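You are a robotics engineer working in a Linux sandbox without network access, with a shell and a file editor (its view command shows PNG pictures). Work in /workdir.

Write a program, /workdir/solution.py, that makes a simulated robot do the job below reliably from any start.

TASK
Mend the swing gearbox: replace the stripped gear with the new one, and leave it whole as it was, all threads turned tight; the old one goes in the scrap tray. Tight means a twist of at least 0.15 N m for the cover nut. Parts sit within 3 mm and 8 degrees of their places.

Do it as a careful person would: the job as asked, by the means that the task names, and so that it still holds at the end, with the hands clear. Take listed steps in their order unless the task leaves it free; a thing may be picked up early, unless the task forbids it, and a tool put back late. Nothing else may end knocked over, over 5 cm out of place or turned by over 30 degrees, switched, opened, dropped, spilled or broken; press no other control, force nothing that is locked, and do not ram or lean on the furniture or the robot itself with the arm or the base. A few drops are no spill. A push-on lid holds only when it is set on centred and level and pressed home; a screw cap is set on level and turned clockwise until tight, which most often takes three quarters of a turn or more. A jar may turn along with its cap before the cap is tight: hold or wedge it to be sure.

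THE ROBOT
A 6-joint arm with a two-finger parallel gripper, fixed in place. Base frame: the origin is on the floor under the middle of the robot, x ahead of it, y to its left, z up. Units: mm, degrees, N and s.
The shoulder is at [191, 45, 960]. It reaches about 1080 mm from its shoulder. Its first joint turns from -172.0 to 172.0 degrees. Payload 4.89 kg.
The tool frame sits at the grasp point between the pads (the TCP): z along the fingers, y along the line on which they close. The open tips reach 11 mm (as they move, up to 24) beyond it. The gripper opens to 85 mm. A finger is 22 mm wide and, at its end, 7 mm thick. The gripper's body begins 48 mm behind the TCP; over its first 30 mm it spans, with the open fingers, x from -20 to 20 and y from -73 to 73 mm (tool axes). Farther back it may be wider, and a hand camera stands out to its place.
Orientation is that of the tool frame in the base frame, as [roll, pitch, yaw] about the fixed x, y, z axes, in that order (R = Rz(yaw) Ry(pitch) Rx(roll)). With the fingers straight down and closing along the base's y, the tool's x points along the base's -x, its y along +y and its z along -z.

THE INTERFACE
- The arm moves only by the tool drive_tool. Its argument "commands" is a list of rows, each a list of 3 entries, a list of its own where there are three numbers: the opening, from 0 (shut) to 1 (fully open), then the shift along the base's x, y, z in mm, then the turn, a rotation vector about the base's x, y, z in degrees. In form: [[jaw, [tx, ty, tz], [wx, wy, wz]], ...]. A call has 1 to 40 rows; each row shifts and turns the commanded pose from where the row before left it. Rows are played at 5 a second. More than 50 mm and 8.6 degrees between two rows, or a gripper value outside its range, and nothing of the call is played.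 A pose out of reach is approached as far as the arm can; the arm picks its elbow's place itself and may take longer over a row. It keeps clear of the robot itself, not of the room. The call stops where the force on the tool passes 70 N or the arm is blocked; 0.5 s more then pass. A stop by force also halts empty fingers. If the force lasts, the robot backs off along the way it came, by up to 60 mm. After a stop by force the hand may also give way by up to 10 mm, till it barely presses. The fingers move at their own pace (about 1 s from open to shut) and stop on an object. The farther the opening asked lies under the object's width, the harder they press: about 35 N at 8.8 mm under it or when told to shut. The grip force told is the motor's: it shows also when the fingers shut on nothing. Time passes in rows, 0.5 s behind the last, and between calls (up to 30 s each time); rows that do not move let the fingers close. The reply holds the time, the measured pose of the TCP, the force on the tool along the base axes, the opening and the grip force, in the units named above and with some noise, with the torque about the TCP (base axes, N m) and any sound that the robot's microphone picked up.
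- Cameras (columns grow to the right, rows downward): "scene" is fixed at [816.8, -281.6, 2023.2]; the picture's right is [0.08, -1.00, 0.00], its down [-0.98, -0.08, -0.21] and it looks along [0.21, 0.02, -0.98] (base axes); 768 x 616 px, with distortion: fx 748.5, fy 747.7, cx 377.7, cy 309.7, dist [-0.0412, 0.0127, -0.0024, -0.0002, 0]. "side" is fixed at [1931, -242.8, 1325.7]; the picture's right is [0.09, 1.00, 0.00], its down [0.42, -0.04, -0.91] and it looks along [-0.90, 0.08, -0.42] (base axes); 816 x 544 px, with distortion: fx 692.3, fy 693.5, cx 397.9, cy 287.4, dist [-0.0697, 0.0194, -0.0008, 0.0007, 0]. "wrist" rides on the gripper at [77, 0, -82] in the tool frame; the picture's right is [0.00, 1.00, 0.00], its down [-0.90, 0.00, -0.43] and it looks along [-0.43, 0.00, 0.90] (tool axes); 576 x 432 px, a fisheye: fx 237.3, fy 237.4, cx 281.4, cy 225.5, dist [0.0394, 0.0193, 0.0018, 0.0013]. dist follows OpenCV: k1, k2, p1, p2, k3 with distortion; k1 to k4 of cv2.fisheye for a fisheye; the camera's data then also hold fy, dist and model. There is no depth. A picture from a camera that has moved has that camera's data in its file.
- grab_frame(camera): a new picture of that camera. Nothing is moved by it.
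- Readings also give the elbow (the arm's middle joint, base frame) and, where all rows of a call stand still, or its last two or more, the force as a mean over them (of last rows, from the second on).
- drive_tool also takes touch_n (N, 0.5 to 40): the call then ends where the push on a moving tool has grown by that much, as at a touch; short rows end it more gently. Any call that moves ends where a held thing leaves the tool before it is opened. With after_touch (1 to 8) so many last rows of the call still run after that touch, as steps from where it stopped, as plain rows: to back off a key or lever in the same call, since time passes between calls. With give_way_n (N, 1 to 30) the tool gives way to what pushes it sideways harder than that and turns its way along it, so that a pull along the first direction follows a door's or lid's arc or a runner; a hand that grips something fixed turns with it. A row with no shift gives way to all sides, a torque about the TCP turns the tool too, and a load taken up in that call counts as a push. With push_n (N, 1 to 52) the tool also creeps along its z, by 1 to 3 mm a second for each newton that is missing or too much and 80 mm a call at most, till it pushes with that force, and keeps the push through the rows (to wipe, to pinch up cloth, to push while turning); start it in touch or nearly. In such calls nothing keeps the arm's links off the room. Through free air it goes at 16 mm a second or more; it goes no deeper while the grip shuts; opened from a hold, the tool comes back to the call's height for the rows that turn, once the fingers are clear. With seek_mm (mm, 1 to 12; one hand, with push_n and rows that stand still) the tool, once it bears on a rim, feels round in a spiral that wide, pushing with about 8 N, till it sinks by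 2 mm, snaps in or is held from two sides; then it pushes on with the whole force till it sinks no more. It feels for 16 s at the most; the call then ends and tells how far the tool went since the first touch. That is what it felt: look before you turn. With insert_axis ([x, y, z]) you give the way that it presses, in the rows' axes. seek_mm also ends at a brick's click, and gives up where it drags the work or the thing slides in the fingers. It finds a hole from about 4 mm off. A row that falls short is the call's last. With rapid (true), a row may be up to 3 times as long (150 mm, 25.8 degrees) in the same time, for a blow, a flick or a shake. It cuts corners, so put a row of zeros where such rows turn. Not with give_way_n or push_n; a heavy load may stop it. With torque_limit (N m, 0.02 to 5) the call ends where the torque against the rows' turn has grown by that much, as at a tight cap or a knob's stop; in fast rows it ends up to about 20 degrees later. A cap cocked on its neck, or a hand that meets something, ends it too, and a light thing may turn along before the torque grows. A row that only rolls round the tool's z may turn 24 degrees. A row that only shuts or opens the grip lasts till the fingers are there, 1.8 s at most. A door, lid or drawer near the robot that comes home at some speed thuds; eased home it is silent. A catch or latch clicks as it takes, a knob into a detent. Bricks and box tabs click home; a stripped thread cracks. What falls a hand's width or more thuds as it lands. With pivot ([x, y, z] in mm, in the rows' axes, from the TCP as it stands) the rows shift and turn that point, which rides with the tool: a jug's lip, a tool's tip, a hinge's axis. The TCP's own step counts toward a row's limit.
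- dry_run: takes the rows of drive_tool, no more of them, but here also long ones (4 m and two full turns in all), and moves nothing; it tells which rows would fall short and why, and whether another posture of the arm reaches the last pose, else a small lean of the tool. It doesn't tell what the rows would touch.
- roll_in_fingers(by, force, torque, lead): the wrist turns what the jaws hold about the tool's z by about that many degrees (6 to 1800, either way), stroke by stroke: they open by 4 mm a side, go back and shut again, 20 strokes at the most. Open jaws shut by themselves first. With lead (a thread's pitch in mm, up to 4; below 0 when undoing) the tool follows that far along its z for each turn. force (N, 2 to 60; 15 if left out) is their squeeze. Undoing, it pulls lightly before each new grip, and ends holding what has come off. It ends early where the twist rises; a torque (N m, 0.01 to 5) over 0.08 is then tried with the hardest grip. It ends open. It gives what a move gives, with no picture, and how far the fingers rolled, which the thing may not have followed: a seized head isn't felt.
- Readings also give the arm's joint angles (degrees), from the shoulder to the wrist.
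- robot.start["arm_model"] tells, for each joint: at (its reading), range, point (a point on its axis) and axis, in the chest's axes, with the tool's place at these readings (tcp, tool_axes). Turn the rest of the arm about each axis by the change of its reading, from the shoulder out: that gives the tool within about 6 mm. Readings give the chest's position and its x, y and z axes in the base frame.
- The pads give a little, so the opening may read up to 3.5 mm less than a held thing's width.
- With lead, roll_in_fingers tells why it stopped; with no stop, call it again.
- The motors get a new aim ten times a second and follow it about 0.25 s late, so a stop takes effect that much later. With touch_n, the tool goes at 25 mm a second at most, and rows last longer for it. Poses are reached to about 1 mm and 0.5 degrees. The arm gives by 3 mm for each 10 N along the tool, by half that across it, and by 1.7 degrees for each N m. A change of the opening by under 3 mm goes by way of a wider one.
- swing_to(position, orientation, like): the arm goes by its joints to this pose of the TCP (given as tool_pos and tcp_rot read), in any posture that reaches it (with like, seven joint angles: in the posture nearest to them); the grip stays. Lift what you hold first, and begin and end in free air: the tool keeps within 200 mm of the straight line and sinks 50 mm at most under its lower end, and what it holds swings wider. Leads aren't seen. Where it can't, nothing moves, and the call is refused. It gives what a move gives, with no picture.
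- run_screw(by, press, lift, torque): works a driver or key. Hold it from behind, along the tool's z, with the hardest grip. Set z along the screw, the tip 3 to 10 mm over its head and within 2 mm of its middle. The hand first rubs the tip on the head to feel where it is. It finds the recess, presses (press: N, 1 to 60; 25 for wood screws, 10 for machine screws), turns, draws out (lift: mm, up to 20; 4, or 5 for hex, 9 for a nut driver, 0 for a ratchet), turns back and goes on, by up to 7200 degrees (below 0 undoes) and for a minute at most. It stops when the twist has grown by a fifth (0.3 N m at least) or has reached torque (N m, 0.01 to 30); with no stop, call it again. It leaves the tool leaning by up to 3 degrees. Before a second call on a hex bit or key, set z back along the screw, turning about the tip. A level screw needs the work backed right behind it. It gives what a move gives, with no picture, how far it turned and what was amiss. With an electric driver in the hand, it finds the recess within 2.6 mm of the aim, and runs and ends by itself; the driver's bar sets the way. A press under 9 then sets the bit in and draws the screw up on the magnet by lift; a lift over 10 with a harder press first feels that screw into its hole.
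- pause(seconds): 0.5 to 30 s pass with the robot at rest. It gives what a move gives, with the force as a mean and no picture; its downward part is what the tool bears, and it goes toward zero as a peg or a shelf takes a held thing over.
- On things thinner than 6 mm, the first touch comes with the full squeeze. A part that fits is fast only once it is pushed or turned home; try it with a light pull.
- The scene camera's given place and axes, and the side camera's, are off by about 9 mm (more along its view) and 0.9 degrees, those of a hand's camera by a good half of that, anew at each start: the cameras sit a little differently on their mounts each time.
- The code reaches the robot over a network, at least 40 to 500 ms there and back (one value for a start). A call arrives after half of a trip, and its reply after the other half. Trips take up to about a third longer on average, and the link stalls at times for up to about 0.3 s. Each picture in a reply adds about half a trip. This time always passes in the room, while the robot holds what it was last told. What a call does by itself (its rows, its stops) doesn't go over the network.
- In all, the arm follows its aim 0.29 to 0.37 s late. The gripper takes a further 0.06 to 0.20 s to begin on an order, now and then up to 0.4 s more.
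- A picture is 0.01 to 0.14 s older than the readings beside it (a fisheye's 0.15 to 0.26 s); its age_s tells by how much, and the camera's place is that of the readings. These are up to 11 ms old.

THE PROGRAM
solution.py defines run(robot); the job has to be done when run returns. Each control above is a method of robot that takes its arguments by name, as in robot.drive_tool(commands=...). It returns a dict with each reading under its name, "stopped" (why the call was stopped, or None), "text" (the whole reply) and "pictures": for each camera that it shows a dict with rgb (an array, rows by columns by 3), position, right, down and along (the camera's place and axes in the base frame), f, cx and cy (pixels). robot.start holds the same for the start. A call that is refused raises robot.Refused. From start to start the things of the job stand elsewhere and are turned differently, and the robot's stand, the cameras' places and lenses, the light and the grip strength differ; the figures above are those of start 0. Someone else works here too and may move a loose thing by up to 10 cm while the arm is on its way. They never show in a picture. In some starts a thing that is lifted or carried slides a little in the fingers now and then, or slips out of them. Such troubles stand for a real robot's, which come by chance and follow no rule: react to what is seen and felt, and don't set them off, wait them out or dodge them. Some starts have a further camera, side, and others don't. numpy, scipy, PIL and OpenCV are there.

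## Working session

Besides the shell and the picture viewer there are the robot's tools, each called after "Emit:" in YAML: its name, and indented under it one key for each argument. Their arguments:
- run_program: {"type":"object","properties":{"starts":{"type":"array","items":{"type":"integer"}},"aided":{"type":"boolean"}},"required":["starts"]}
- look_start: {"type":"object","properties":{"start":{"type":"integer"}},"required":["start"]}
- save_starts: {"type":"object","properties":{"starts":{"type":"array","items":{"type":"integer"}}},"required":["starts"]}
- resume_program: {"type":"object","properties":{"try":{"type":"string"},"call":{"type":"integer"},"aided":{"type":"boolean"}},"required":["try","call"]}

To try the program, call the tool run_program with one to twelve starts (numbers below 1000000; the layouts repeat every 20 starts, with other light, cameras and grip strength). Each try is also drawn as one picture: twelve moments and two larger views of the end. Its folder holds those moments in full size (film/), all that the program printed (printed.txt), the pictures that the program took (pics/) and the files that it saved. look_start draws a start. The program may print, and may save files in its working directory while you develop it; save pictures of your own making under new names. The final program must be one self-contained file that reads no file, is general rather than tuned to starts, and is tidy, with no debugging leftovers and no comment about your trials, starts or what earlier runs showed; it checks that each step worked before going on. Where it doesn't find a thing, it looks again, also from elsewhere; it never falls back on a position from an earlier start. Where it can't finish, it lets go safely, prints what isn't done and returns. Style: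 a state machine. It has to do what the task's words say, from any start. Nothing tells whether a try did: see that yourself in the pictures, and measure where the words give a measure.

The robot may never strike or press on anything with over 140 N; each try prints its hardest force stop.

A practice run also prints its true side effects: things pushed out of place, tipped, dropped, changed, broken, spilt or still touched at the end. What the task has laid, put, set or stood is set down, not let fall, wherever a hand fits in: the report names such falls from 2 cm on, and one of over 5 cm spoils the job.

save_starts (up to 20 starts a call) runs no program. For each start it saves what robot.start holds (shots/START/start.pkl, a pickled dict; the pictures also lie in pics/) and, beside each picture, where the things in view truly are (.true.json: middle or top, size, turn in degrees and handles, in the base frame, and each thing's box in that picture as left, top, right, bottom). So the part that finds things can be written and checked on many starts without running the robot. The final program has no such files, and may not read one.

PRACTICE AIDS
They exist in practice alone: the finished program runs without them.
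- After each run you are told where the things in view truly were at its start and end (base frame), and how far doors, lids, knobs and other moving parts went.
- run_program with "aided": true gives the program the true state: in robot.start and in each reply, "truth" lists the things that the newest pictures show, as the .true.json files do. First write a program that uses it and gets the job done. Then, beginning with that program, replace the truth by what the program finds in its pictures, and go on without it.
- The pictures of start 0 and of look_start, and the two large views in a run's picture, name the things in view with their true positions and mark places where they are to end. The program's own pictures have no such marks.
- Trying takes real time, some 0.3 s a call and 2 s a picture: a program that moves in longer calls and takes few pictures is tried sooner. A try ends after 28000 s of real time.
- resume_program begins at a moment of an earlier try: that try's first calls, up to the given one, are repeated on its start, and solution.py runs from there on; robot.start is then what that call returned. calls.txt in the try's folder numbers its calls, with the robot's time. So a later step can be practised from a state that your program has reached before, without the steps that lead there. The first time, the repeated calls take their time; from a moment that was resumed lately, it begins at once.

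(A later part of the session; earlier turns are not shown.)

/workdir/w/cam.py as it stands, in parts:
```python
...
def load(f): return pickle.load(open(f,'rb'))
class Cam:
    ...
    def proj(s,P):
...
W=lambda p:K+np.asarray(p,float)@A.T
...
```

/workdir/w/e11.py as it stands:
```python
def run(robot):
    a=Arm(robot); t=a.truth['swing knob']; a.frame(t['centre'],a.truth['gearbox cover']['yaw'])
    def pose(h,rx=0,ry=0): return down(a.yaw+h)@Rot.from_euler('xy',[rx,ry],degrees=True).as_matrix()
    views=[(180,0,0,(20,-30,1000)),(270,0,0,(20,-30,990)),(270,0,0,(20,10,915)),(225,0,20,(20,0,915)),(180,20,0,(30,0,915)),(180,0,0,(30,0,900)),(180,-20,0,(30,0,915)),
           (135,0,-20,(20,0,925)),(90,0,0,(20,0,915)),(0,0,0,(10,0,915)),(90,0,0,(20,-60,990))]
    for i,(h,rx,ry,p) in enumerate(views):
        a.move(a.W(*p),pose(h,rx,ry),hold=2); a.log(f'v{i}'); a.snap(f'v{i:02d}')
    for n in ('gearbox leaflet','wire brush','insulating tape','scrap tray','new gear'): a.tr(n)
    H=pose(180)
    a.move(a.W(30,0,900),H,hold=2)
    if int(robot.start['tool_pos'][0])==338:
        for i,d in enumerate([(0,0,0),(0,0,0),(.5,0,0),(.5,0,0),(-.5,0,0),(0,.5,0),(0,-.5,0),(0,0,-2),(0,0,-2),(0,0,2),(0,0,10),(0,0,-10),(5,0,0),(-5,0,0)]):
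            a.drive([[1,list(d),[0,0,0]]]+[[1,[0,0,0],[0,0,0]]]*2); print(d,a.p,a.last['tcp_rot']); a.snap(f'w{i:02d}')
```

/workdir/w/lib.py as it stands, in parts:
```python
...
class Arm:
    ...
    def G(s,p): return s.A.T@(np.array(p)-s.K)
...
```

```bash
cd /workdir; cat > w/cal.py <<'E'
import sys; sys.path.insert(0,'w')
from cam import *
import itertools,time
def feats(c,centre,z,res=1.0,half=260):
    g=np.arange(-half,half,res); u,v=np.meshgrid(g,-g)
    q=c.proj(np.stack([u+centre[0],v+centre[1],0*u+z],-1)).astype(np.float32)
    im=cv2.remap(cv2.cvtColor(c.rgb,cv2.COLOR_RGB2GRAY),q[...,0],q[...,1],cv2.INTER_CUBIC)
    ok=(np.linalg.norm(q-c.c,axis=-1)<250)&(q[...,1]>6)&(q[...,1]<285)
    kp,d=cv2.SIFT_create(1500,contrastThreshold=0.012).detectAndCompute(im,ok.astype(np.uint8))
    xy=np.array([k.pt for k in kp]); P=np.c_[centre[0]-half+xy[:,0]*res,centre[1]+half-xy[:,1]*res,np.full(len(xy),z)]
    d_=(P-c.p)@c.R; d_/=np.linalg.norm(d_,axis=1)[:,None]
    return P[:,:2],d_,d,np.array([k.size for k in kp])
def calib(C,centre,z,verbose=False,F=None):
    F=F or [feats(c,centre,z) for c in C]; M=[]
    for i,j in itertools.combinations(range(len(C)),2):
        if np.linalg.norm(C[i].p0-C[j].p0)<25: continue
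        for m,n in cv2.BFMatcher().knnMatch(F[i][2],F[j][2],k=2):
            a,b=m.queryIdx,m.trainIdx
            if m.distance<0.75*n.distance and np.linalg.norm(F[i][0][a]-F[j][0][b])<70 and F[i][3][a]<12: M.append((i,j,*F[i][1][a],*F[j][1][b]))
    M=np.array(M); I=M[:,0].astype(int); J=M[:,1].astype(int)
    R0=np.array([c.R0 for c in C]); p0=np.array([c.p0 for c in C])
    def geo(m):
        R=R0@Rot.from_rotvec(m[3:],degrees=True).as_matrix(); p=p0+R0@m[:3]
        return np.einsum('nij,nj->ni',R[I],M[:,2:5]),np.einsum('nij,nj->ni',R[J],M[:,5:8]),p[I],p[J]
    def res(m):
        d1,d2,p1,p2=geo(m); b=p2-p1; n1=np.cross(b,d1); n2=np.cross(b,d2)
        return 237*(n1*d2).sum(1)/np.sqrt((n1**2).sum(1)+(n2**2).sum(1))
    x=np.zeros(6)
    for fs in (4,1.2,0.4): r=least_squares(res,x,loss='cauchy',f_scale=fs); x=r.x
    good=abs(r.fun)<0.6
    d1,d2,p1,p2=geo(x); n=np.cross(d1,d2); t=(np.cross(p2-p1,d2)*n).sum(1)/(n*n).sum(1); X=p1+d1*t[:,None]
    zz=X[good&(np.linalg.norm(n,axis=1)>.25),2]
    h,e=np.histogram(zz,np.arange(700,900,1.)); h=np.convolve(h,[1,2,1],'same'); zt=e[h.argmax()]+.5; zt=np.median(zz[abs(zz-zt)<2.5])
    cov=np.linalg.inv(r.jac.T@r.jac)*0.3**2
    if verbose: print(x,'n',len(M),good.sum(),'med',np.median(abs(r.fun)).round(2),'table',zt.round(2),'sd',np.sqrt(np.diag(cov)))
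    return x,zt,F
if __name__=='__main__':
    out={}
    for st in (0,3,9,10,11,13,17,18):
        S=[load(f) for f in sorted(glob.glob(f'runs/012_start{st}/snap_v*.pkl'))]; C=[Cam(s['pic']) for s in S]
        K=np.array(S[0]['truth']['gearbox cover']['centre']); t=time.time()
        print(st); x,zt,F=calib(C,K,765,True); out[st]=x
        for sub in ([0,2,3,4,7,8],[1,5,6,7,9,10]): calib([C[i] for i in sub],K,765,True,[F[i] for i in sub])
        print(time.time()-t)
    pickle.dump(out,open('w/mounts.pkl','wb'))
E
python3 w/cal.py
```

```text
0
[  2.64  -0.71 -12.61  -0.8    0.42   0.29] n 3214 2406 med 0.2 table 758.9 sd [0.06 0.07 0.11 0.01 0.01 0.02]
[  2.84  -0.81 -12.07  -0.79   0.41   0.25] n 654 478 med 0.18 table 758.62 sd [0.13 0.21 0.31 0.03 0.03 0.04]
[  2.77  -0.72 -12.58  -0.8    0.37   0.39] n 951 707 med 0.22 table 758.85 sd [0.13 0.15 0.22 0.02 0.03 0.04]
4.0176613330841064
3
[ 4.23  0.46 12.44 -0.41  0.41  0.53] n 3546 2882 med 0.21 table 759.11 sd [0.05 0.07 0.08 0.01 0.01 0.02]
[ 4.66  0.48 12.94 -0.41  0.31  0.61] n 770 639 med 0.19 table 759.37 sd [0.11 0.17 0.19 0.03 0.03 0.04]
[ 4.04  0.39 12.33 -0.42  0.47  0.49] n 1028 845 med 0.19 table 758.89 sd [0.09 0.13 0.16 0.02 0.02 0.03]
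3.1153411865234375
9
[ 6.76 -0.75 -2.36 -0.31  0.72 -1.02] n 1841 1204 med 0.28 table 763.11 sd [0.07 0.09 0.16 0.01 0.02 0.03]
[ 6.72 -0.55 -2.02 -0.26  0.72 -0.96] n 443 292 med 0.3 table 763.19 sd [0.17 0.24 0.38 0.04 0.04 0.06]
[ 6.81 -1.04 -2.47 -0.36  0.7  -1.  ] n 475 302 med 0.28 table 763.15 sd [0.18 0.22 0.33 0.03 0.04 0.06]
2.342473030090332
10
[-2.09  2.17 -5.39 -0.04  0.31 -0.12] n 3968 3221 med 0.18 table 762.92 sd [0.05 0.06 0.08 0.01 0.01 0.02]
[-2.19  2.38 -5.2  -0.01  0.35 -0.11] n 891 733 med 0.17 table 762.92 sd [0.13 0.18 0.19 0.03 0.03 0.04]
[-2.04  1.89 -5.04 -0.06  0.3  -0.15] n 1111 912 med 0.18 table 762.62 sd [0.12 0.13 0.17 0.02 0.02 0.03]
2.9732468128204346
11
[  0.4   -0.37 -15.46  -0.6   -0.49   0.15] n 4420 3715 med 0.17 table 759.37 sd [0.05 0.06 0.08 0.01 0.01 0.02]
[  0.54  -0.73 -15.65  -0.64  -0.52   0.08] n 1029 867 med 0.18 table 758.97 sd [0.11 0.15 0.2  0.02 0.02 0.03]
[  0.39  -0.27 -15.43  -0.57  -0.48   0.12] n 1148 970 med 0.18 table 759.29 sd [0.11 0.14 0.18 0.02 0.02 0.03]
3.840587615966797
13
[-3.2   5.19  1.89 -0.32  0.36  0.05] n 4153 3491 med 0.2 table 759.27 sd [0.05 0.06 0.09 0.01 0.01 0.02]
[-2.99  4.66  2.68 -0.38  0.31  0.07] n 1056 899 med 0.15 table 758.81 sd [0.1  0.14 0.16 0.02 0.02 0.03]
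[-3.31  5.38  1.44 -0.28  0.39  0.01] n 999 819 med 0.23 table 758.96 sd [0.1  0.15 0.24 0.02 0.02 0.04]
3.703810691833496
17
[-0.52 -1.88  2.26  0.11  0.05 -0.15] n 4495 3587 med 0.2 table 763.56 sd [0.05 0.06 0.08 0.01 0.01 0.01]
[-0.53 -2.23  1.83  0.1   0.08 -0.28] n 1102 866 med 0.18 table 762.37 sd [0.11 0.16 0.17 0.03 0.02 0.03]
[-0.28 -1.83  2.5   0.12 -0.03 -0.04] n 1167 909 med 0.2 table 763.48 sd [0.12 0.13 0.17 0.02 0.02 0.03]
3.9800846576690674
18
[-0.35 -1.47 -4.18 -0.46  0.21  0.29] n 4129 3414 med 0.17 table 759.4 sd [0.05 0.06 0.09 0.01 0.01 0.02]
[-0.44 -1.55 -4.07 -0.44  0.23  0.27] n 915 772 med 0.14 table 758.86 sd [0.11 0.15 0.19 0.02 0.02 0.04]
[-0.26 -1.44 -4.21 -0.47  0.17  0.35] n 1137 921 med 0.18 table 759.41 sd [0.1  0.12 0.18 0.02 0.02 0.03]
4.127321481704712
```

```bash
cd /workdir; python3 - <<'E'
import sys; sys.path.insert(0,'w')
from cam import *
Mo=load('w/mounts.pkl'); rows=[]
for st in (0,3,9,10,11,13,17,18):
    S=[load(f) for f in sorted(glob.glob(f'runs/012_start{st}/snap_v*.pkl'))]; C=[Cam(s['pic'],Mo[st]) for s in S]
    T=S[-1]['truth']; r=[]
    for n,vs,h in (('new gear',(0,1,2,3,10),36),('gearbox cover',(1,2,5,8,9),80)):
        for v in vs:
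            q=C[v].proj(np.array(T[n]['centre']))
            r.append(cv2.resize(cv2.getRectSubPix(C[v].rgb,(2*h,2*h),tuple(q.astype(float))),(180,180),interpolation=cv2.INTER_CUBIC))
    rows.append(np.hstack(r))
cv2.imwrite('w/m.png',np.vstack(rows)[...,::-1])
E
```

```text
(no output)
```

View /workdir/w/m.png

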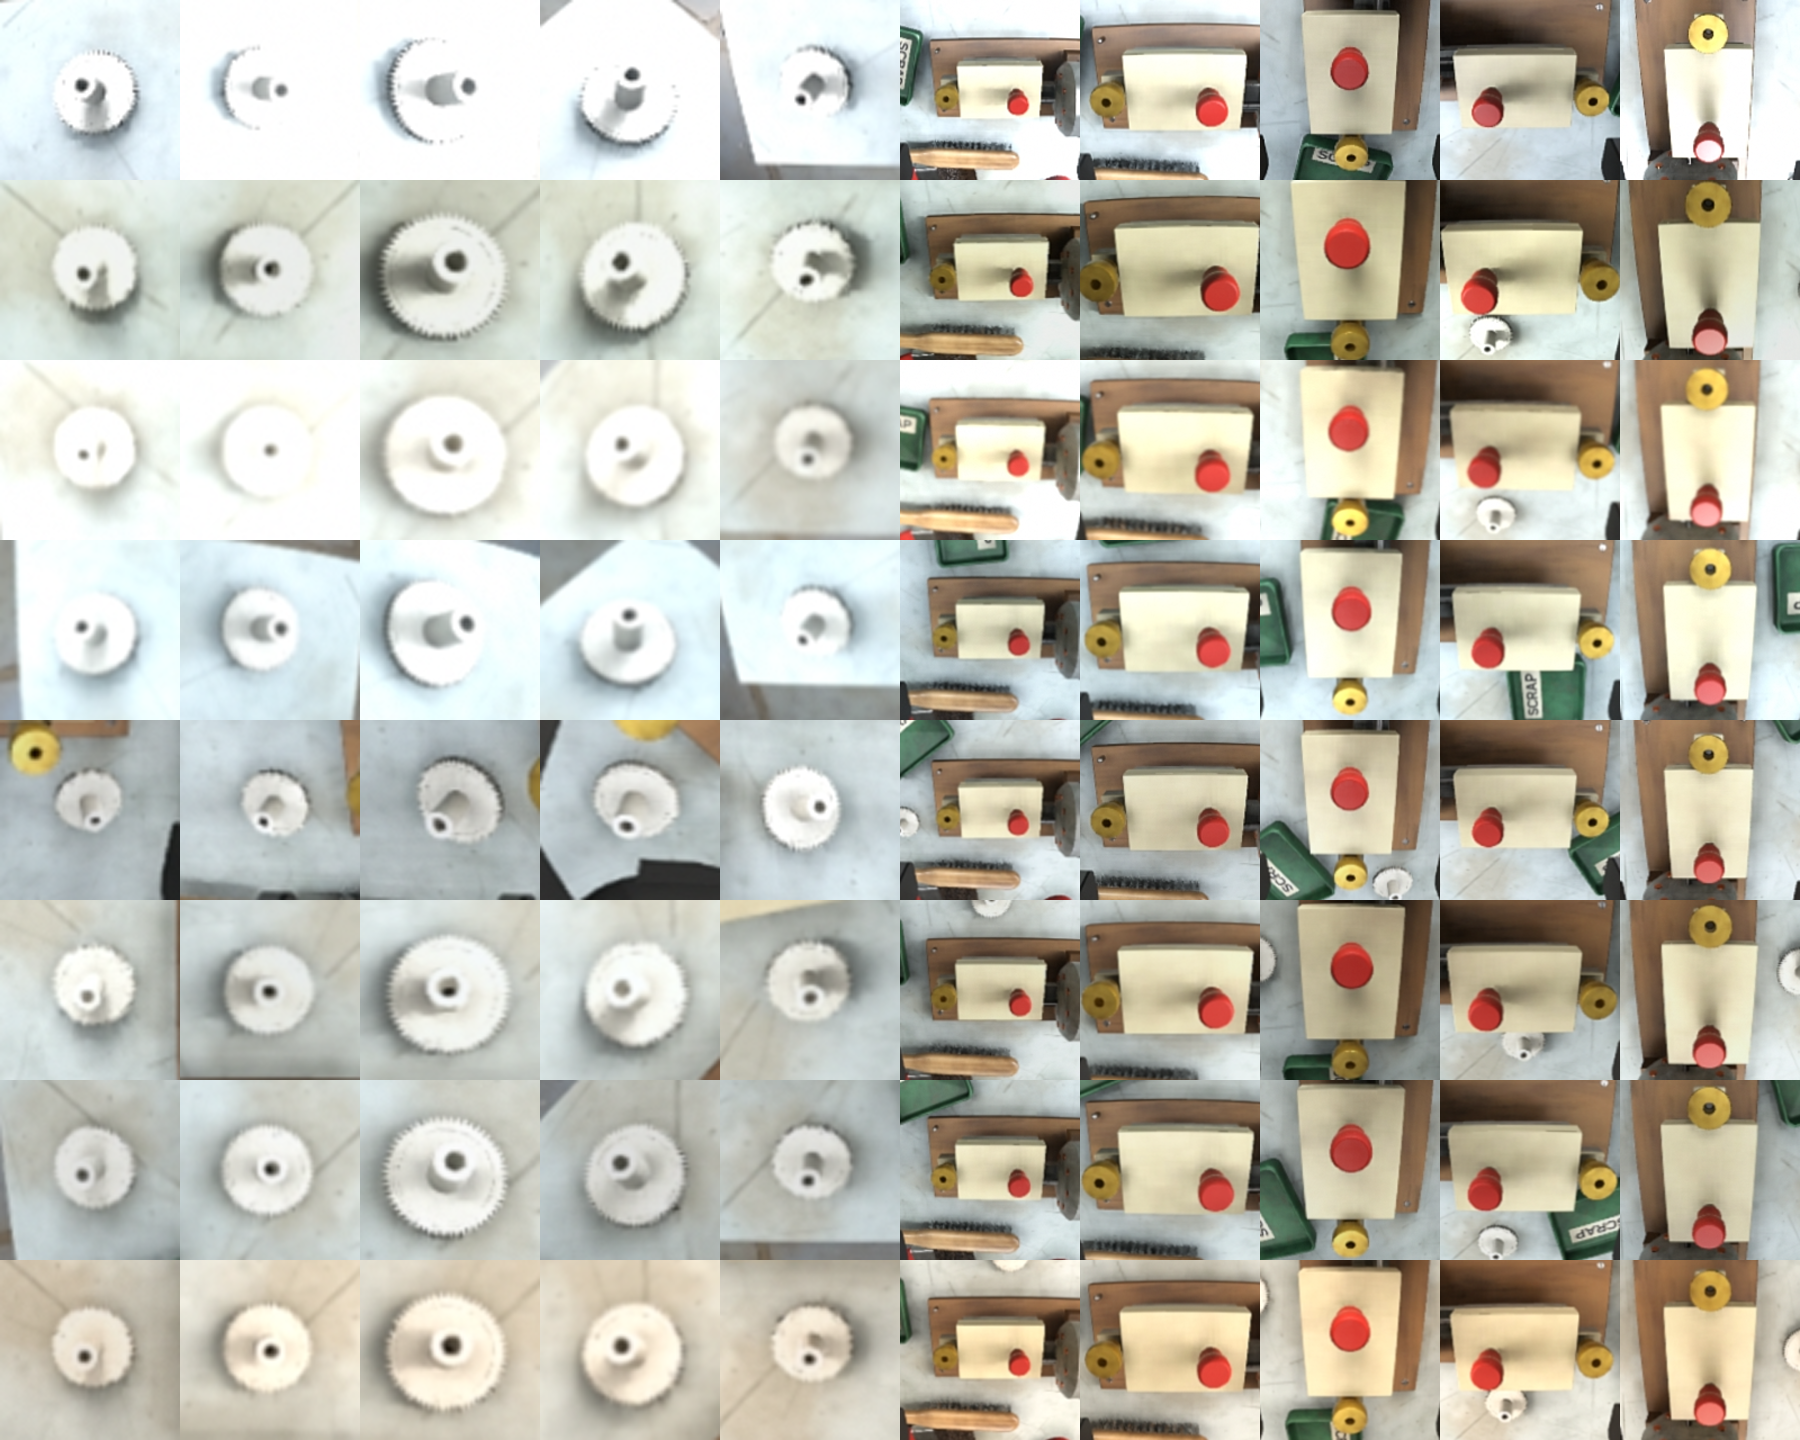

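```bash
cd /workdir; cat > w/shape.py <<'E'
import sys; sys.path.insert(0,'w')
from cam import *
from scipy.ndimage import map_coordinates
class Shape:
    """A part as drums (r, z0, z1) on its z axis, boxes (lo, hi) and the mouths of holes (x, r, z, facing)."""
    def __init__(self, drums=(), boxes=(), holes=(), gap=1.5):
        self.drums, self.holes, self.gap = drums, holes, gap
        self.boxes = [np.array(b, float) for b in boxes]
    def hides(self, points, eye):
        way = eye - points
        way = way / np.linalg.norm(way, axis=1)[:, None] + 1e-9
        hidden = np.zeros(len(points), bool)
        for lo, hi in self.boxes:
            a, b = (lo + .15 - points) / way, (hi - .15 - points) / way
            hidden |= np.minimum(a, b).max(1).clip(0) < np.maximum(a, b).min(1)
        aa = (way[:, :2] ** 2).sum(1); bb = (way * points)[:, :2].sum(1) / aa
        for r, z0, z1 in self.drums:
            root = np.sqrt((bb * bb - ((points[:, :2] ** 2).sum(1) - (r - .1) ** 2) / aa).clip(0))
            a, b = (z0 + .05 - points[:, 2]) / way[:, 2], (z1 - .05 - points[:, 2]) / way[:, 2]
            hidden |= np.maximum(np.minimum(a, b), -bb - root).clip(0) < np.minimum(np.maximum(a, b), -bb + root)
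        return hidden
    def edges(self, eye):
        P, T = [], []
        def ring(x, r, z):
            a = np.linspace(0, 2 * np.pi, max(16, int(6.3 * r / self.gap)), endpoint=False)
            P.append(np.c_[x + r * np.cos(a), r * np.sin(a), 0 * a + z]); T.append(np.c_[-np.sin(a), np.cos(a), 0 * a])
        def line(a, b):
            a, b = np.array(a), np.array(b); n = max(1, int(np.linalg.norm(b - a) / self.gap))
            P.append(a + (np.arange(n)[:, None] + .5) / n * (b - a)); T.append(np.tile((b - a) / np.linalg.norm(b - a), (n, 1)))
        for r, z0, z1 in self.drums:
            ring(0, r, z0); ring(0, r, z1)
            if np.hypot(*eye[:2]) > r:
                for side in (-1, 1):
                    a = np.arctan2(eye[1], eye[0]) + side * np.arccos(r / np.hypot(*eye[:2]))
                    line([r * np.cos(a), r * np.sin(a), z0], [r * np.cos(a), r * np.sin(a), z1])
        for x, r, z, facing in self.holes:
            if (eye[2] - z) * facing > 0: ring(x, r, z)
        for box in self.boxes:
            for i in np.ndindex(2, 2, 2):
                for k in range(3):
                    if not i[k]:
                        j = list(i); j[k] = 1
                        line(box[i, range(3)], box[j, range(3)])
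        P, T = np.vstack(P), np.vstack(T)
        seen = ~self.hides(P, eye)
        return P[seen], T[seen]
def overlay(c,items,centre,h=60,sc=5):
    q0=np.round(c.proj(centre)).astype(int)-h
    im=cv2.warpAffine(c.rgb,np.array([[sc,0,-q0[0]*sc],[0,sc,-q0[1]*sc]],float),(2*h*sc,2*h*sc),flags=cv2.INTER_CUBIC)
    im=(255*(im/255.)**.7).astype(np.uint8)
    for sh,R,t in items:
        P,T=sh.edges(R.T@(c.p-t))
        for q in (c.proj(P@R.T+t)-q0)*sc: cv2.circle(im,tuple(np.round(q*4).astype(int)),4,(0,255,0),-1,cv2.LINE_AA,2)
    return im
def mont(ims,cols,out='w/m.png'):
    ims=list(ims)
    while len(ims)%cols: ims.append(ims[0]*0)
    cv2.imwrite(out,np.vstack([np.hstack(ims[i:i+cols]) for i in range(0,len(ims),cols)])[...,::-1])
E
cat > w/o1.py <<'E'
from shape import *
m=load('w/mounts.pkl')[0]
c=lambda r,n:Cam(load(f'runs/{r}_start0/snap_{n}.pkl')['pic'],m)
knob=Shape([(8,0,11),(10,11,22)],holes=[(0,8.5,23,1)])
nut=Shape([(7.5,0,16),(12,16,25.5)],holes=[(0,3.2,26,1)])
spin=Shape([(7,0,9),(13.5,9,16),(7,16,26),(4.5,26,51)])
gear=Shape([(20.5,0,5),(7,5,29)],holes=[(0,3.3,29,1)])
cover=Shape(boxes=[[(-26,-29,0),(58,29,17)],[(58,-9,0),(79,9,4)]],holes=[(0,5.5,17,1),(69.5,3.7,4,1)])
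L=[]
for cam,sh,p,h in [(c('003','k1'),knob,(0,0,844),30),(c('007','s5'),knob,(-48.8,-98.9,760),30),(c('002','b0'),knob,(0,0,844),30),
  (c('004','n1'),nut,(69.5,0,824),30),(c('007','s5'),nut,(.7,-100.3,760),30),(c('002','b2'),nut,(69.5,0,824),30),
  (c('007','s5'),spin,(-60.8,-144.8,760),50),(c('007','s0'),spin,(0,0,804),50),(c('006','i2'),spin,(0,0,804),50),
  (c('007','s5'),gear,(-120.2,-113.5,760),50),(c('007','g1'),gear,(27.6,0,804),50),(c('008','g1'),gear,(-120.2,-113.5,760),50)]:
    L.append(cv2.resize(overlay(cam,[(sh,A,W(p))],W(p)+[0,0,14],h,8),(480,480),interpolation=cv2.INTER_AREA))
mont(L,4)
E
python3 w/o1.py
```

```text
(no output)
```

View /workdir/w/m.png

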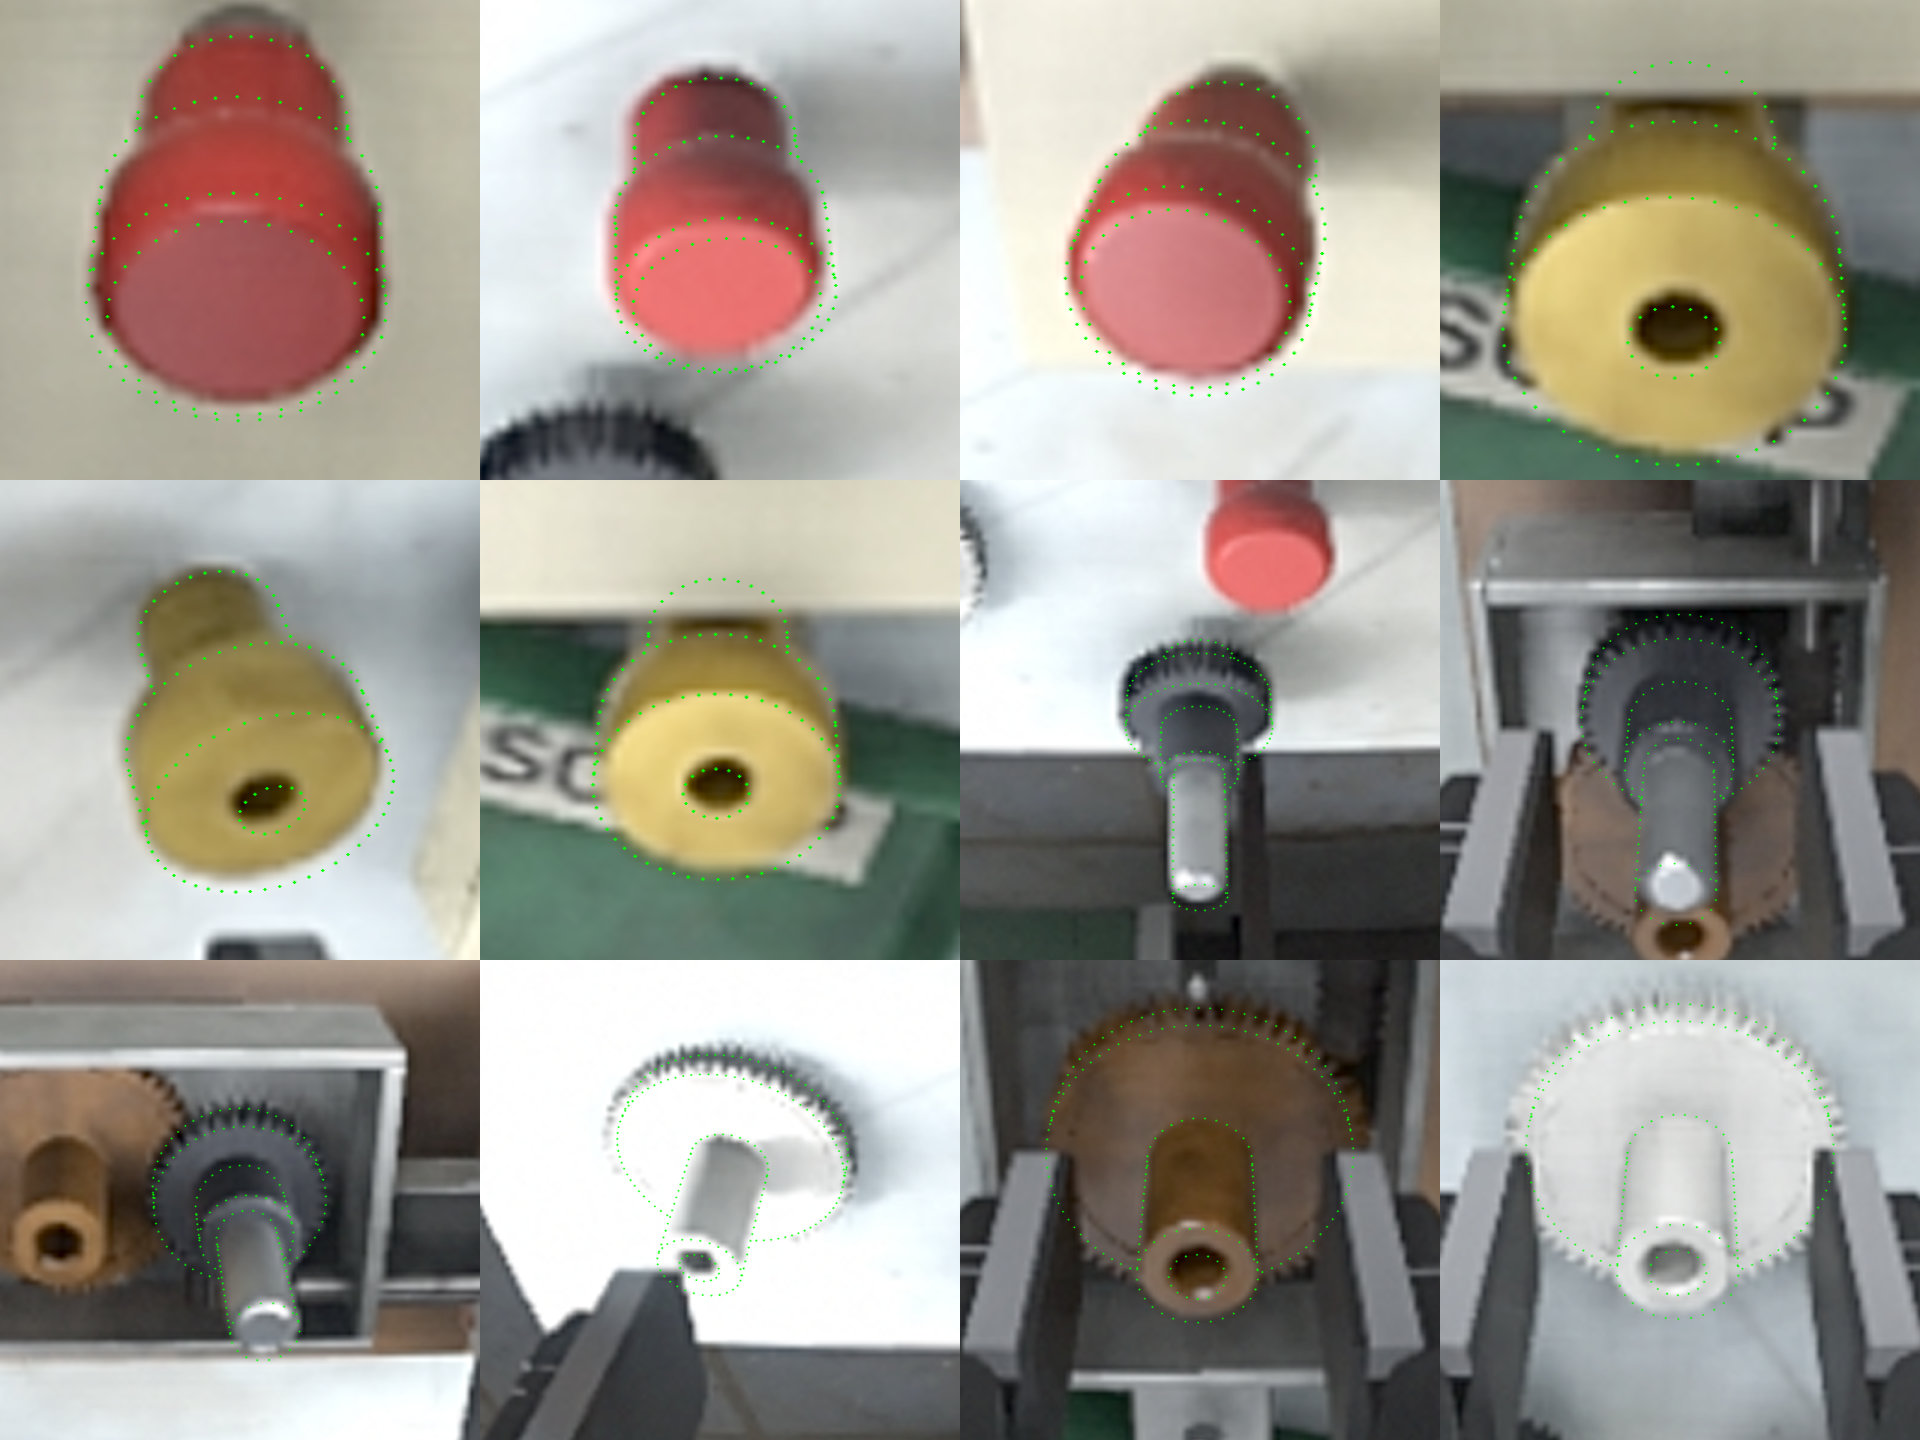

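```bash
cd /workdir; cat >> w/shape.py <<'E'
def seek_edges(c, q, n, reach):
    """Offsets along n of the clearest colour step near each pixel q, and its strength."""
    s = np.arange(-reach - 1, reach + 1.01, .5)
    xy = (q[:, None] + s[None, :, None] * n[:, None]).astype(np.float32)
    if not hasattr(c,'soft'): c.soft=cv2.GaussianBlur(c.rgb.astype(np.float32),(0,0),.7)
    v = cv2.remap(c.soft, xy[..., 0], xy[..., 1], cv2.INTER_CUBIC)
    g = np.linalg.norm(v[:, 2:] - v[:, :-2], axis=2); s = s[1:-1]
    a, b, d = g[:, :-2], g[:, 1:-1], g[:, 2:]
    peak = np.where((b >= a) & (b > d), np.sqrt(b) * np.exp(-.5 * (s[1:-1] / reach) ** 2), 0)
    k = peak.argmax(1); i = np.arange(len(q))
    a, b, d = a[i, k], b[i, k], d[i, k]
    return s[1:-1][k] + .25 * (a - d) / np.minimum(a - 2 * b + d, -1e-6), np.where(peak[i, k] > 0, b, 0)
E
cat > w/dims.py <<'E'
from shape import *
Mo=load('w/mounts.pkl'); m=Mo[0]
c=lambda r,n:Cam(load(f'runs/{r}_start0/snap_{n}.pkl')['pic'],m)
def fitdims(make,d0,groups,prior=.3):
    # groups: list of (cams, t0, R); free xy per group, one common dz
    d=np.array(d0,float); X=np.zeros((len(groups),4))
    for it,reach in enumerate([3,3,2,2,1.5,1.5,1.5]):
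        rows=[];rhs=[];wts=[]
        for gi,(cams,t0,R0,extra) in enumerate(groups):
            t=t0+X[gi,:3]; R=Rot.from_euler('z',X[gi,3],degrees=True).as_matrix()@R0
            for cam in cams:
                eye=R.T@(cam.p-t); P,T=make(d).edges(eye); Pw=P@R.T+t
                ok=np.ones(len(P),bool)
                if extra is not None: ok&=~extra[0].hides((Pw-extra[1])@R,R.T@(cam.p-extra[1]))
                q=cam.proj(Pw); ok&=~((q[:,1]>250)&(abs(abs(q[:,0]-281)-90)<cam.fw))
                P,T,Pw,q=P[ok],T[ok],Pw[ok],q[ok]
                tt=cam.proj(Pw+.1*T@R.T)-q; n=np.c_[-tt[:,1],tt[:,0]]/np.linalg.norm(tt,axis=1)[:,None]
                off,g=seek_edges(cam,q,n,reach)
                J=np.zeros((len(P),len(d)+4*len(groups)))
                for k in range(len(d)):
                    d2=d.copy(); d2[k]+=.02; P2,T2=make(d2).edges(eye)
                    j=np.linalg.norm(P[:,None]-P2[None],axis=2).argmin(1); dp=P2[j]-P
                    dp-=T*(dp*T).sum(1)[:,None]; dp[np.linalg.norm(dp,axis=1)>.05]=0
                    J[:,k]=((cam.proj(Pw+dp@R.T)-q)*n).sum(1)/.02
                for k in range(3): J[:,len(d)+4*gi+k]=((cam.proj(Pw+.02*np.eye(3)[k])-q)*n).sum(1)/.02
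                J[:,len(d)+4*gi+3]=((cam.proj(Pw+np.cross([0,0,np.radians(.02)],Pw-t))-q)*n).sum(1)/.02
                rows.append(J); rhs.append(off); wts.append(np.minimum(g/15,1)/(1+(off/(reach/2))**2))
        J=np.vstack(rows); b=np.concatenate(rhs); w=np.concatenate(wts)
        lam=np.r_[np.full(len(d),prior),np.tile([.01,.01,300,.5],len(groups))]
        cur=np.r_[d-d0,X.ravel()]
        x=np.linalg.solve((J*w[:,None]).T@J+np.diag(lam),(J*w[:,None]).T@b-lam*cur)
        d+=x[:len(d)]; X+=x[len(d):].reshape(-1,4)
    print('dims',d,'rms',np.sqrt((w*b*b).sum()/w.sum()).round(2)); 
    for g,x in zip(groups,X): print('   ',G(g[1]+x[:3]),x[3].round(2))
    return d
def cs(r,names,fw=35):
    o=[c(r,n) for n in names]
    for k in o: k.fw=fw
    return o
V=cs('012',[f'v{i:02d}' for i in range(2,10)])+cs('002',[f'b{i}' for i in range(9)])
dz=np.array([0,0,-.8])
cover=lambda d:Shape(boxes=[[(d[0],-d[2],0),(d[1],d[3],d[4])]])
knobS=Shape([(8,7,18),(10,18,30)])
d=fitdims(cover,[-26,58,29,29,17],[(V,W((0,0,820))+dz,A,(knobS,W((0,0,837))))])
cov=(cover(d),W((0,0,820))+dz)
I6=cs('006',[f'i{i}' for i in range(6)]); I7=cs('007',[f'i{i}' for i in range(4)])
knob=lambda d:Shape([(d[0],d[1],d[2]),(d[3],d[2],d[4])],holes=[(0,d[5],d[6],1)])
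fitdims(knob,[8,0,12,10,21.5,8.5,23],[(V+cs('003',['k0','k1'],0),W((0,0,844))+dz,A,None),(cs('007',['s4','s5','i1','i2'],0)+I6[2:5:2],W((-48.8,-98.9,760))+dz,A,None)])
fitdims(knob,[7.5,0,16,12,25.5,3.2,26],[(V,W((69.5,0,824))+dz,A,cov),(cs('007',['s5','i0','i1','i2'],0)+cs('006',['c0','c1','c5','i0','i1','i4','i5'],0),W((.7,-100.3,760))+dz,A,None)])
gear=lambda d:Shape([(d[0],0,d[1]),(d[2],d[1],d[3])],holes=[(0,d[4],d[3],1)])
fitdims(gear,[21.5,5,7,29,3.3],[(cs('012',['v00','v02','v03'],0)+cs('007',['s4','s5'],0)+cs('008',['g0'],0),W((-120.2,-113.5,760))+dz,A,None),(cs('007',['g0','g1'],0),W((27.6,0,804))+dz,A,None),(cs('007',['g5','i0'],0),W((161.9,-14,764))+dz,A,None)])
spin=lambda d:Shape([(7,0,d[0]),(d[1],d[0],d[2]),(d[3],d[2],d[4]),(d[5],d[4],d[6])])
fitdims(spin,[8,13.5,14,7,26,4.5,50],[(I6,W((0,0,804))+dz,A,None),(cs('007',['s4','s5','i2'],0),W((-60.8,-144.8,760))+dz,A,None)])
cov2=lambda d:Shape(boxes=[[(d[0],-d[2],0),(d[1],d[2],d[3])],[(d[1],-d[5],0),(d[4],d[5],d[6])]],holes=[(0,d[7],d[3],1),(d[8],d[9],d[6],1)])
fitdims(cov2,[-26,58,29,17,79,9,4,5.5,69.5,3.7],[(cs('006',['c6','i3','i4'],0)+cs('007',['g5','i2','i3'],0),W((60.7,-110.9,760))+dz,A,None)])
hous=lambda d:Shape(boxes=[[(d[0],-d[2],d[3]),(d[1],d[2],d[4])],[(d[1],-d[6],d[7]),(d[5],d[6],d[8])]])
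fitdims(hous,[-24,56,26.4,801,824.5,82,11,810,820],[(I6+I7,W((0,0,0))+dz,A,None)])
E
cd /workdir && PYTHONPATH=w python3 w/dims.py
```

```text
Traceback (most recent call last):
  File "/workdir/w/dims.py", line 1, in <module>
    from shape import *
  File "/workdir/w/shape.py", line 2, in <module>
    from cam import *
  File "/workdir/w/cam.py", line 1, in <module>
    import numpy as np, cv2, pickle, glob
ModuleNotFoundError: No module named 'cv2'
```

```bash
cd /workdir; ls; ls w; cat w/lib.py; cat w/cam.py
```

```text
pics
runs
shots
solution.py
start0
w
ba.py
ba0.py
c.png
cal.py
cam.py
card.png
chk.py
crops.py
dims.py
e1.py
e10.py
e11.py
e2.py
e3.py
e4.py
e5.py
e6.py
e7.py
e8.py
e9.py
lib.py
m.png
m2.png
mont.py
mounts.pkl
o1.py
scenes0.png
scenes1.png
shape.py
tab.py
wser.py
import numpy as np, cv2, pickle, os
from scipy.spatial.transform import Rotation as Rot
np.set_printoptions(suppress=True,precision=2,linewidth=200)

def down(yaw):
    """Tool pointing down, its x axis (the camera's side) at this heading."""
    c,s=np.cos(np.radians(yaw)),np.sin(np.radians(yaw))
    return np.array([[c,s,0],[s,-c,0],[0,0,-1.]])

class Arm:
    def __init__(s,robot):
        s.r=robot; s.last=robot.start; s.n=0
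        s.truth={}
        s.take(robot.start)
        s.jaw=min(1,s.last['opening']/85)
    def take(s,rep):
        if 'tool_pos' in rep:
            s.last=rep
            s.p=np.array(rep['tool_pos'],float); s.R=Rot.from_euler('xyz',rep['tcp_rot'],degrees=True).as_matrix()
        tr=rep.get('truth',[])
        if isinstance(tr,dict): tr=tr.get('things',[])
        for t in tr: s.truth[t['name']]=t
        return rep
    def say(s,tag,rep=None):
        rep=rep or s.last
        print(tag,'|',rep['text'].replace('\n','; '))
    def drive(s,rows,**k):
        return s.take(s.r.drive_tool(commands=rows,**k))
    def move(s,p=None,R=None,jaw=None,step=40,rstep=8,hold=0,**k):
        p=s.p if p is None else np.array(p,float); R=s.R if R is None else R
        if jaw is not None: s.jaw=jaw
        d=p-s.p
        hd=lambda M:np.degrees(np.arctan2(M[1,0],M[0,0]))
        turn=(hd(R)-hd(s.R)+180)%360-180
        j=s.last['joint angles'][-1]-turn
        if abs(j)>172: turn+=360*np.sign(j)
        if abs(turn)>100:
            s.move(s.p+d/2,Rot.from_euler('z',turn/2,degrees=True).as_matrix()@s.R,step=step,rstep=rstep)
            d=p-s.p
        w=Rot.from_matrix(R@s.R.T).as_rotvec(degrees=True)
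        n=int(max(1,np.ceil(np.linalg.norm(d)/step),np.ceil(np.linalg.norm(w)/rstep)))
        rows=[[s.jaw,(d/n).tolist(),(w/n).tolist()]]*n+[[s.jaw,[0,0,0],[0,0,0]]]*hold
        for i in range(0,len(rows),40): rep=s.drive(rows[i:i+40],**k)
        return rep
    def grip(s,mm,n=1):
        s.jaw=float(np.clip(mm/85,0,1))
        return s.drive([[s.jaw,[0,0,0],[0,0,0]]]*n)
    def snap(s,name,cam='wrist'):
        rep=s.take(s.r.grab_frame(camera=cam))
        pic=rep['pictures'][cam]
        pickle.dump(dict(pic=pic,p=s.p,R=s.R,truth=dict(s.truth),opening=s.last['opening']),open(f'snap_{name}.pkl','wb'))
        return pic
    def log(s,tag,rep=None):
        rep=rep or s.last
        extra=[l for l in rep['text'].split('\n') if l.split(':')[0] not in ('time','tool_pos','tcp_rot','force','wrist_torque','opening','grasp_force','joint angles','elbow','chest position','chest axes',"joints allow a turn about the tool's z of")]
        print(tag,'t',rep.get('time'),'p',np.round(s.G(s.p),1),'rot',rep.get('tcp_rot'),'F',rep.get('force'),'T',rep.get('wrist_torque'),'op',rep.get('opening'),rep.get('grasp_force'),[e[:110] for e in extra])
    def frame(s,K,yaw):
        s.K=np.array([K[0],K[1],0.]); s.yaw=yaw
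        s.A=Rot.from_euler('z',yaw,degrees=True).as_matrix()
    def W(s,u,v,z): return s.K+s.A@np.array([u,v,z],float)
    def G(s,p): return s.A.T@(np.array(p)-s.K)
    def tr(s,*names):
        for n in names:
            t=s.truth.get(n)
            if t: print('   truth',n,np.round(s.G(t['centre']),1),t['size'],'yaw',t['yaw']-s.yaw,'tilt',t['tilt'],t['foot_top_z'])
    def fine(s,p,R=None,**k):
        s.move(p,R,**k)
        for i in range(3):
            if np.linalg.norm(s.p-p)<0.35: break
            s.move(p,R)
import numpy as np, cv2, pickle, glob
from scipy.spatial.transform import Rotation as Rot
from scipy.optimize import least_squares
np.set_printoptions(suppress=True,precision=2,linewidth=200)
def load(f): return pickle.load(open(f,'rb'))
class Cam:
    def __init__(s,pic,m=np.zeros(6)):
        s.pic=pic; s.rgb=pic['rgb']
        R=np.array([pic['right'],pic['down'],pic['along']],float).T
        U,_,V=np.linalg.svd(R); R=U@V
        s.R0=R; s.p0=np.array(pic['position'],float)
        s.f=np.array([pic['f'],pic.get('fy',pic['f'])]); s.c=np.array([pic['cx'],pic['cy']]); s.k=np.array(pic['dist']); s.fish=pic['model']=='fisheye'
        s.set(m)
    def set(s,m):
        s.R=s.R0@Rot.from_rotvec(m[3:],degrees=True).as_matrix(); s.p=s.p0+s.R0@m[:3]; return s
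    def proj(s,P):
        X=(np.asarray(P,float)-s.p)@s.R
        if s.fish:
            r=np.hypot(X[...,0],X[...,1])+1e-12; t=np.arctan2(r,X[...,2]); t2=t*t; k=s.k
            d=t*(1+t2*(k[0]+t2*(k[1]+t2*(k[2]+t2*k[3]))))
            return X[...,:2]*(d/r)[...,None]*s.f+s.c
        x=X[...,0]/X[...,2]; y=X[...,1]/X[...,2]; r2=x*x+y*y; k=s.k
        g=1+r2*(k[0]+r2*(k[1]+r2*k[4]))
        return np.stack([x*g+2*k[2]*x*y+k[3]*(r2+2*x*x),y*g+k[2]*(r2+2*y*y)+2*k[3]*x*y],-1)*s.f+s.c
    def ray(s,uv):
        q=(np.asarray(uv,float)-s.c)/s.f; d=np.linalg.norm(q,axis=-1)+1e-12; t=d.copy(); k=s.k
        for _ in range(8):
            t2=t*t; t=d/(1+t2*(k[0]+t2*(k[1]+t2*(k[2]+t2*k[3]))))
        v=np.concatenate([q*(np.sin(t)/d)[...,None],np.cos(t)[...,None]],-1)
        return v@s.R.T
    def hit(s,uv,z):
        d=s.ray(uv); return s.p+d*((z-s.p[2])/d[...,2])[...,None]
K=np.array([808.6,-230.6,0]); A=Rot.from_euler('z',45,degrees=True).as_matrix()
W=lambda p:K+np.asarray(p,float)@A.T
G=lambda p:(np.asarray(p,float)-K)@A
```

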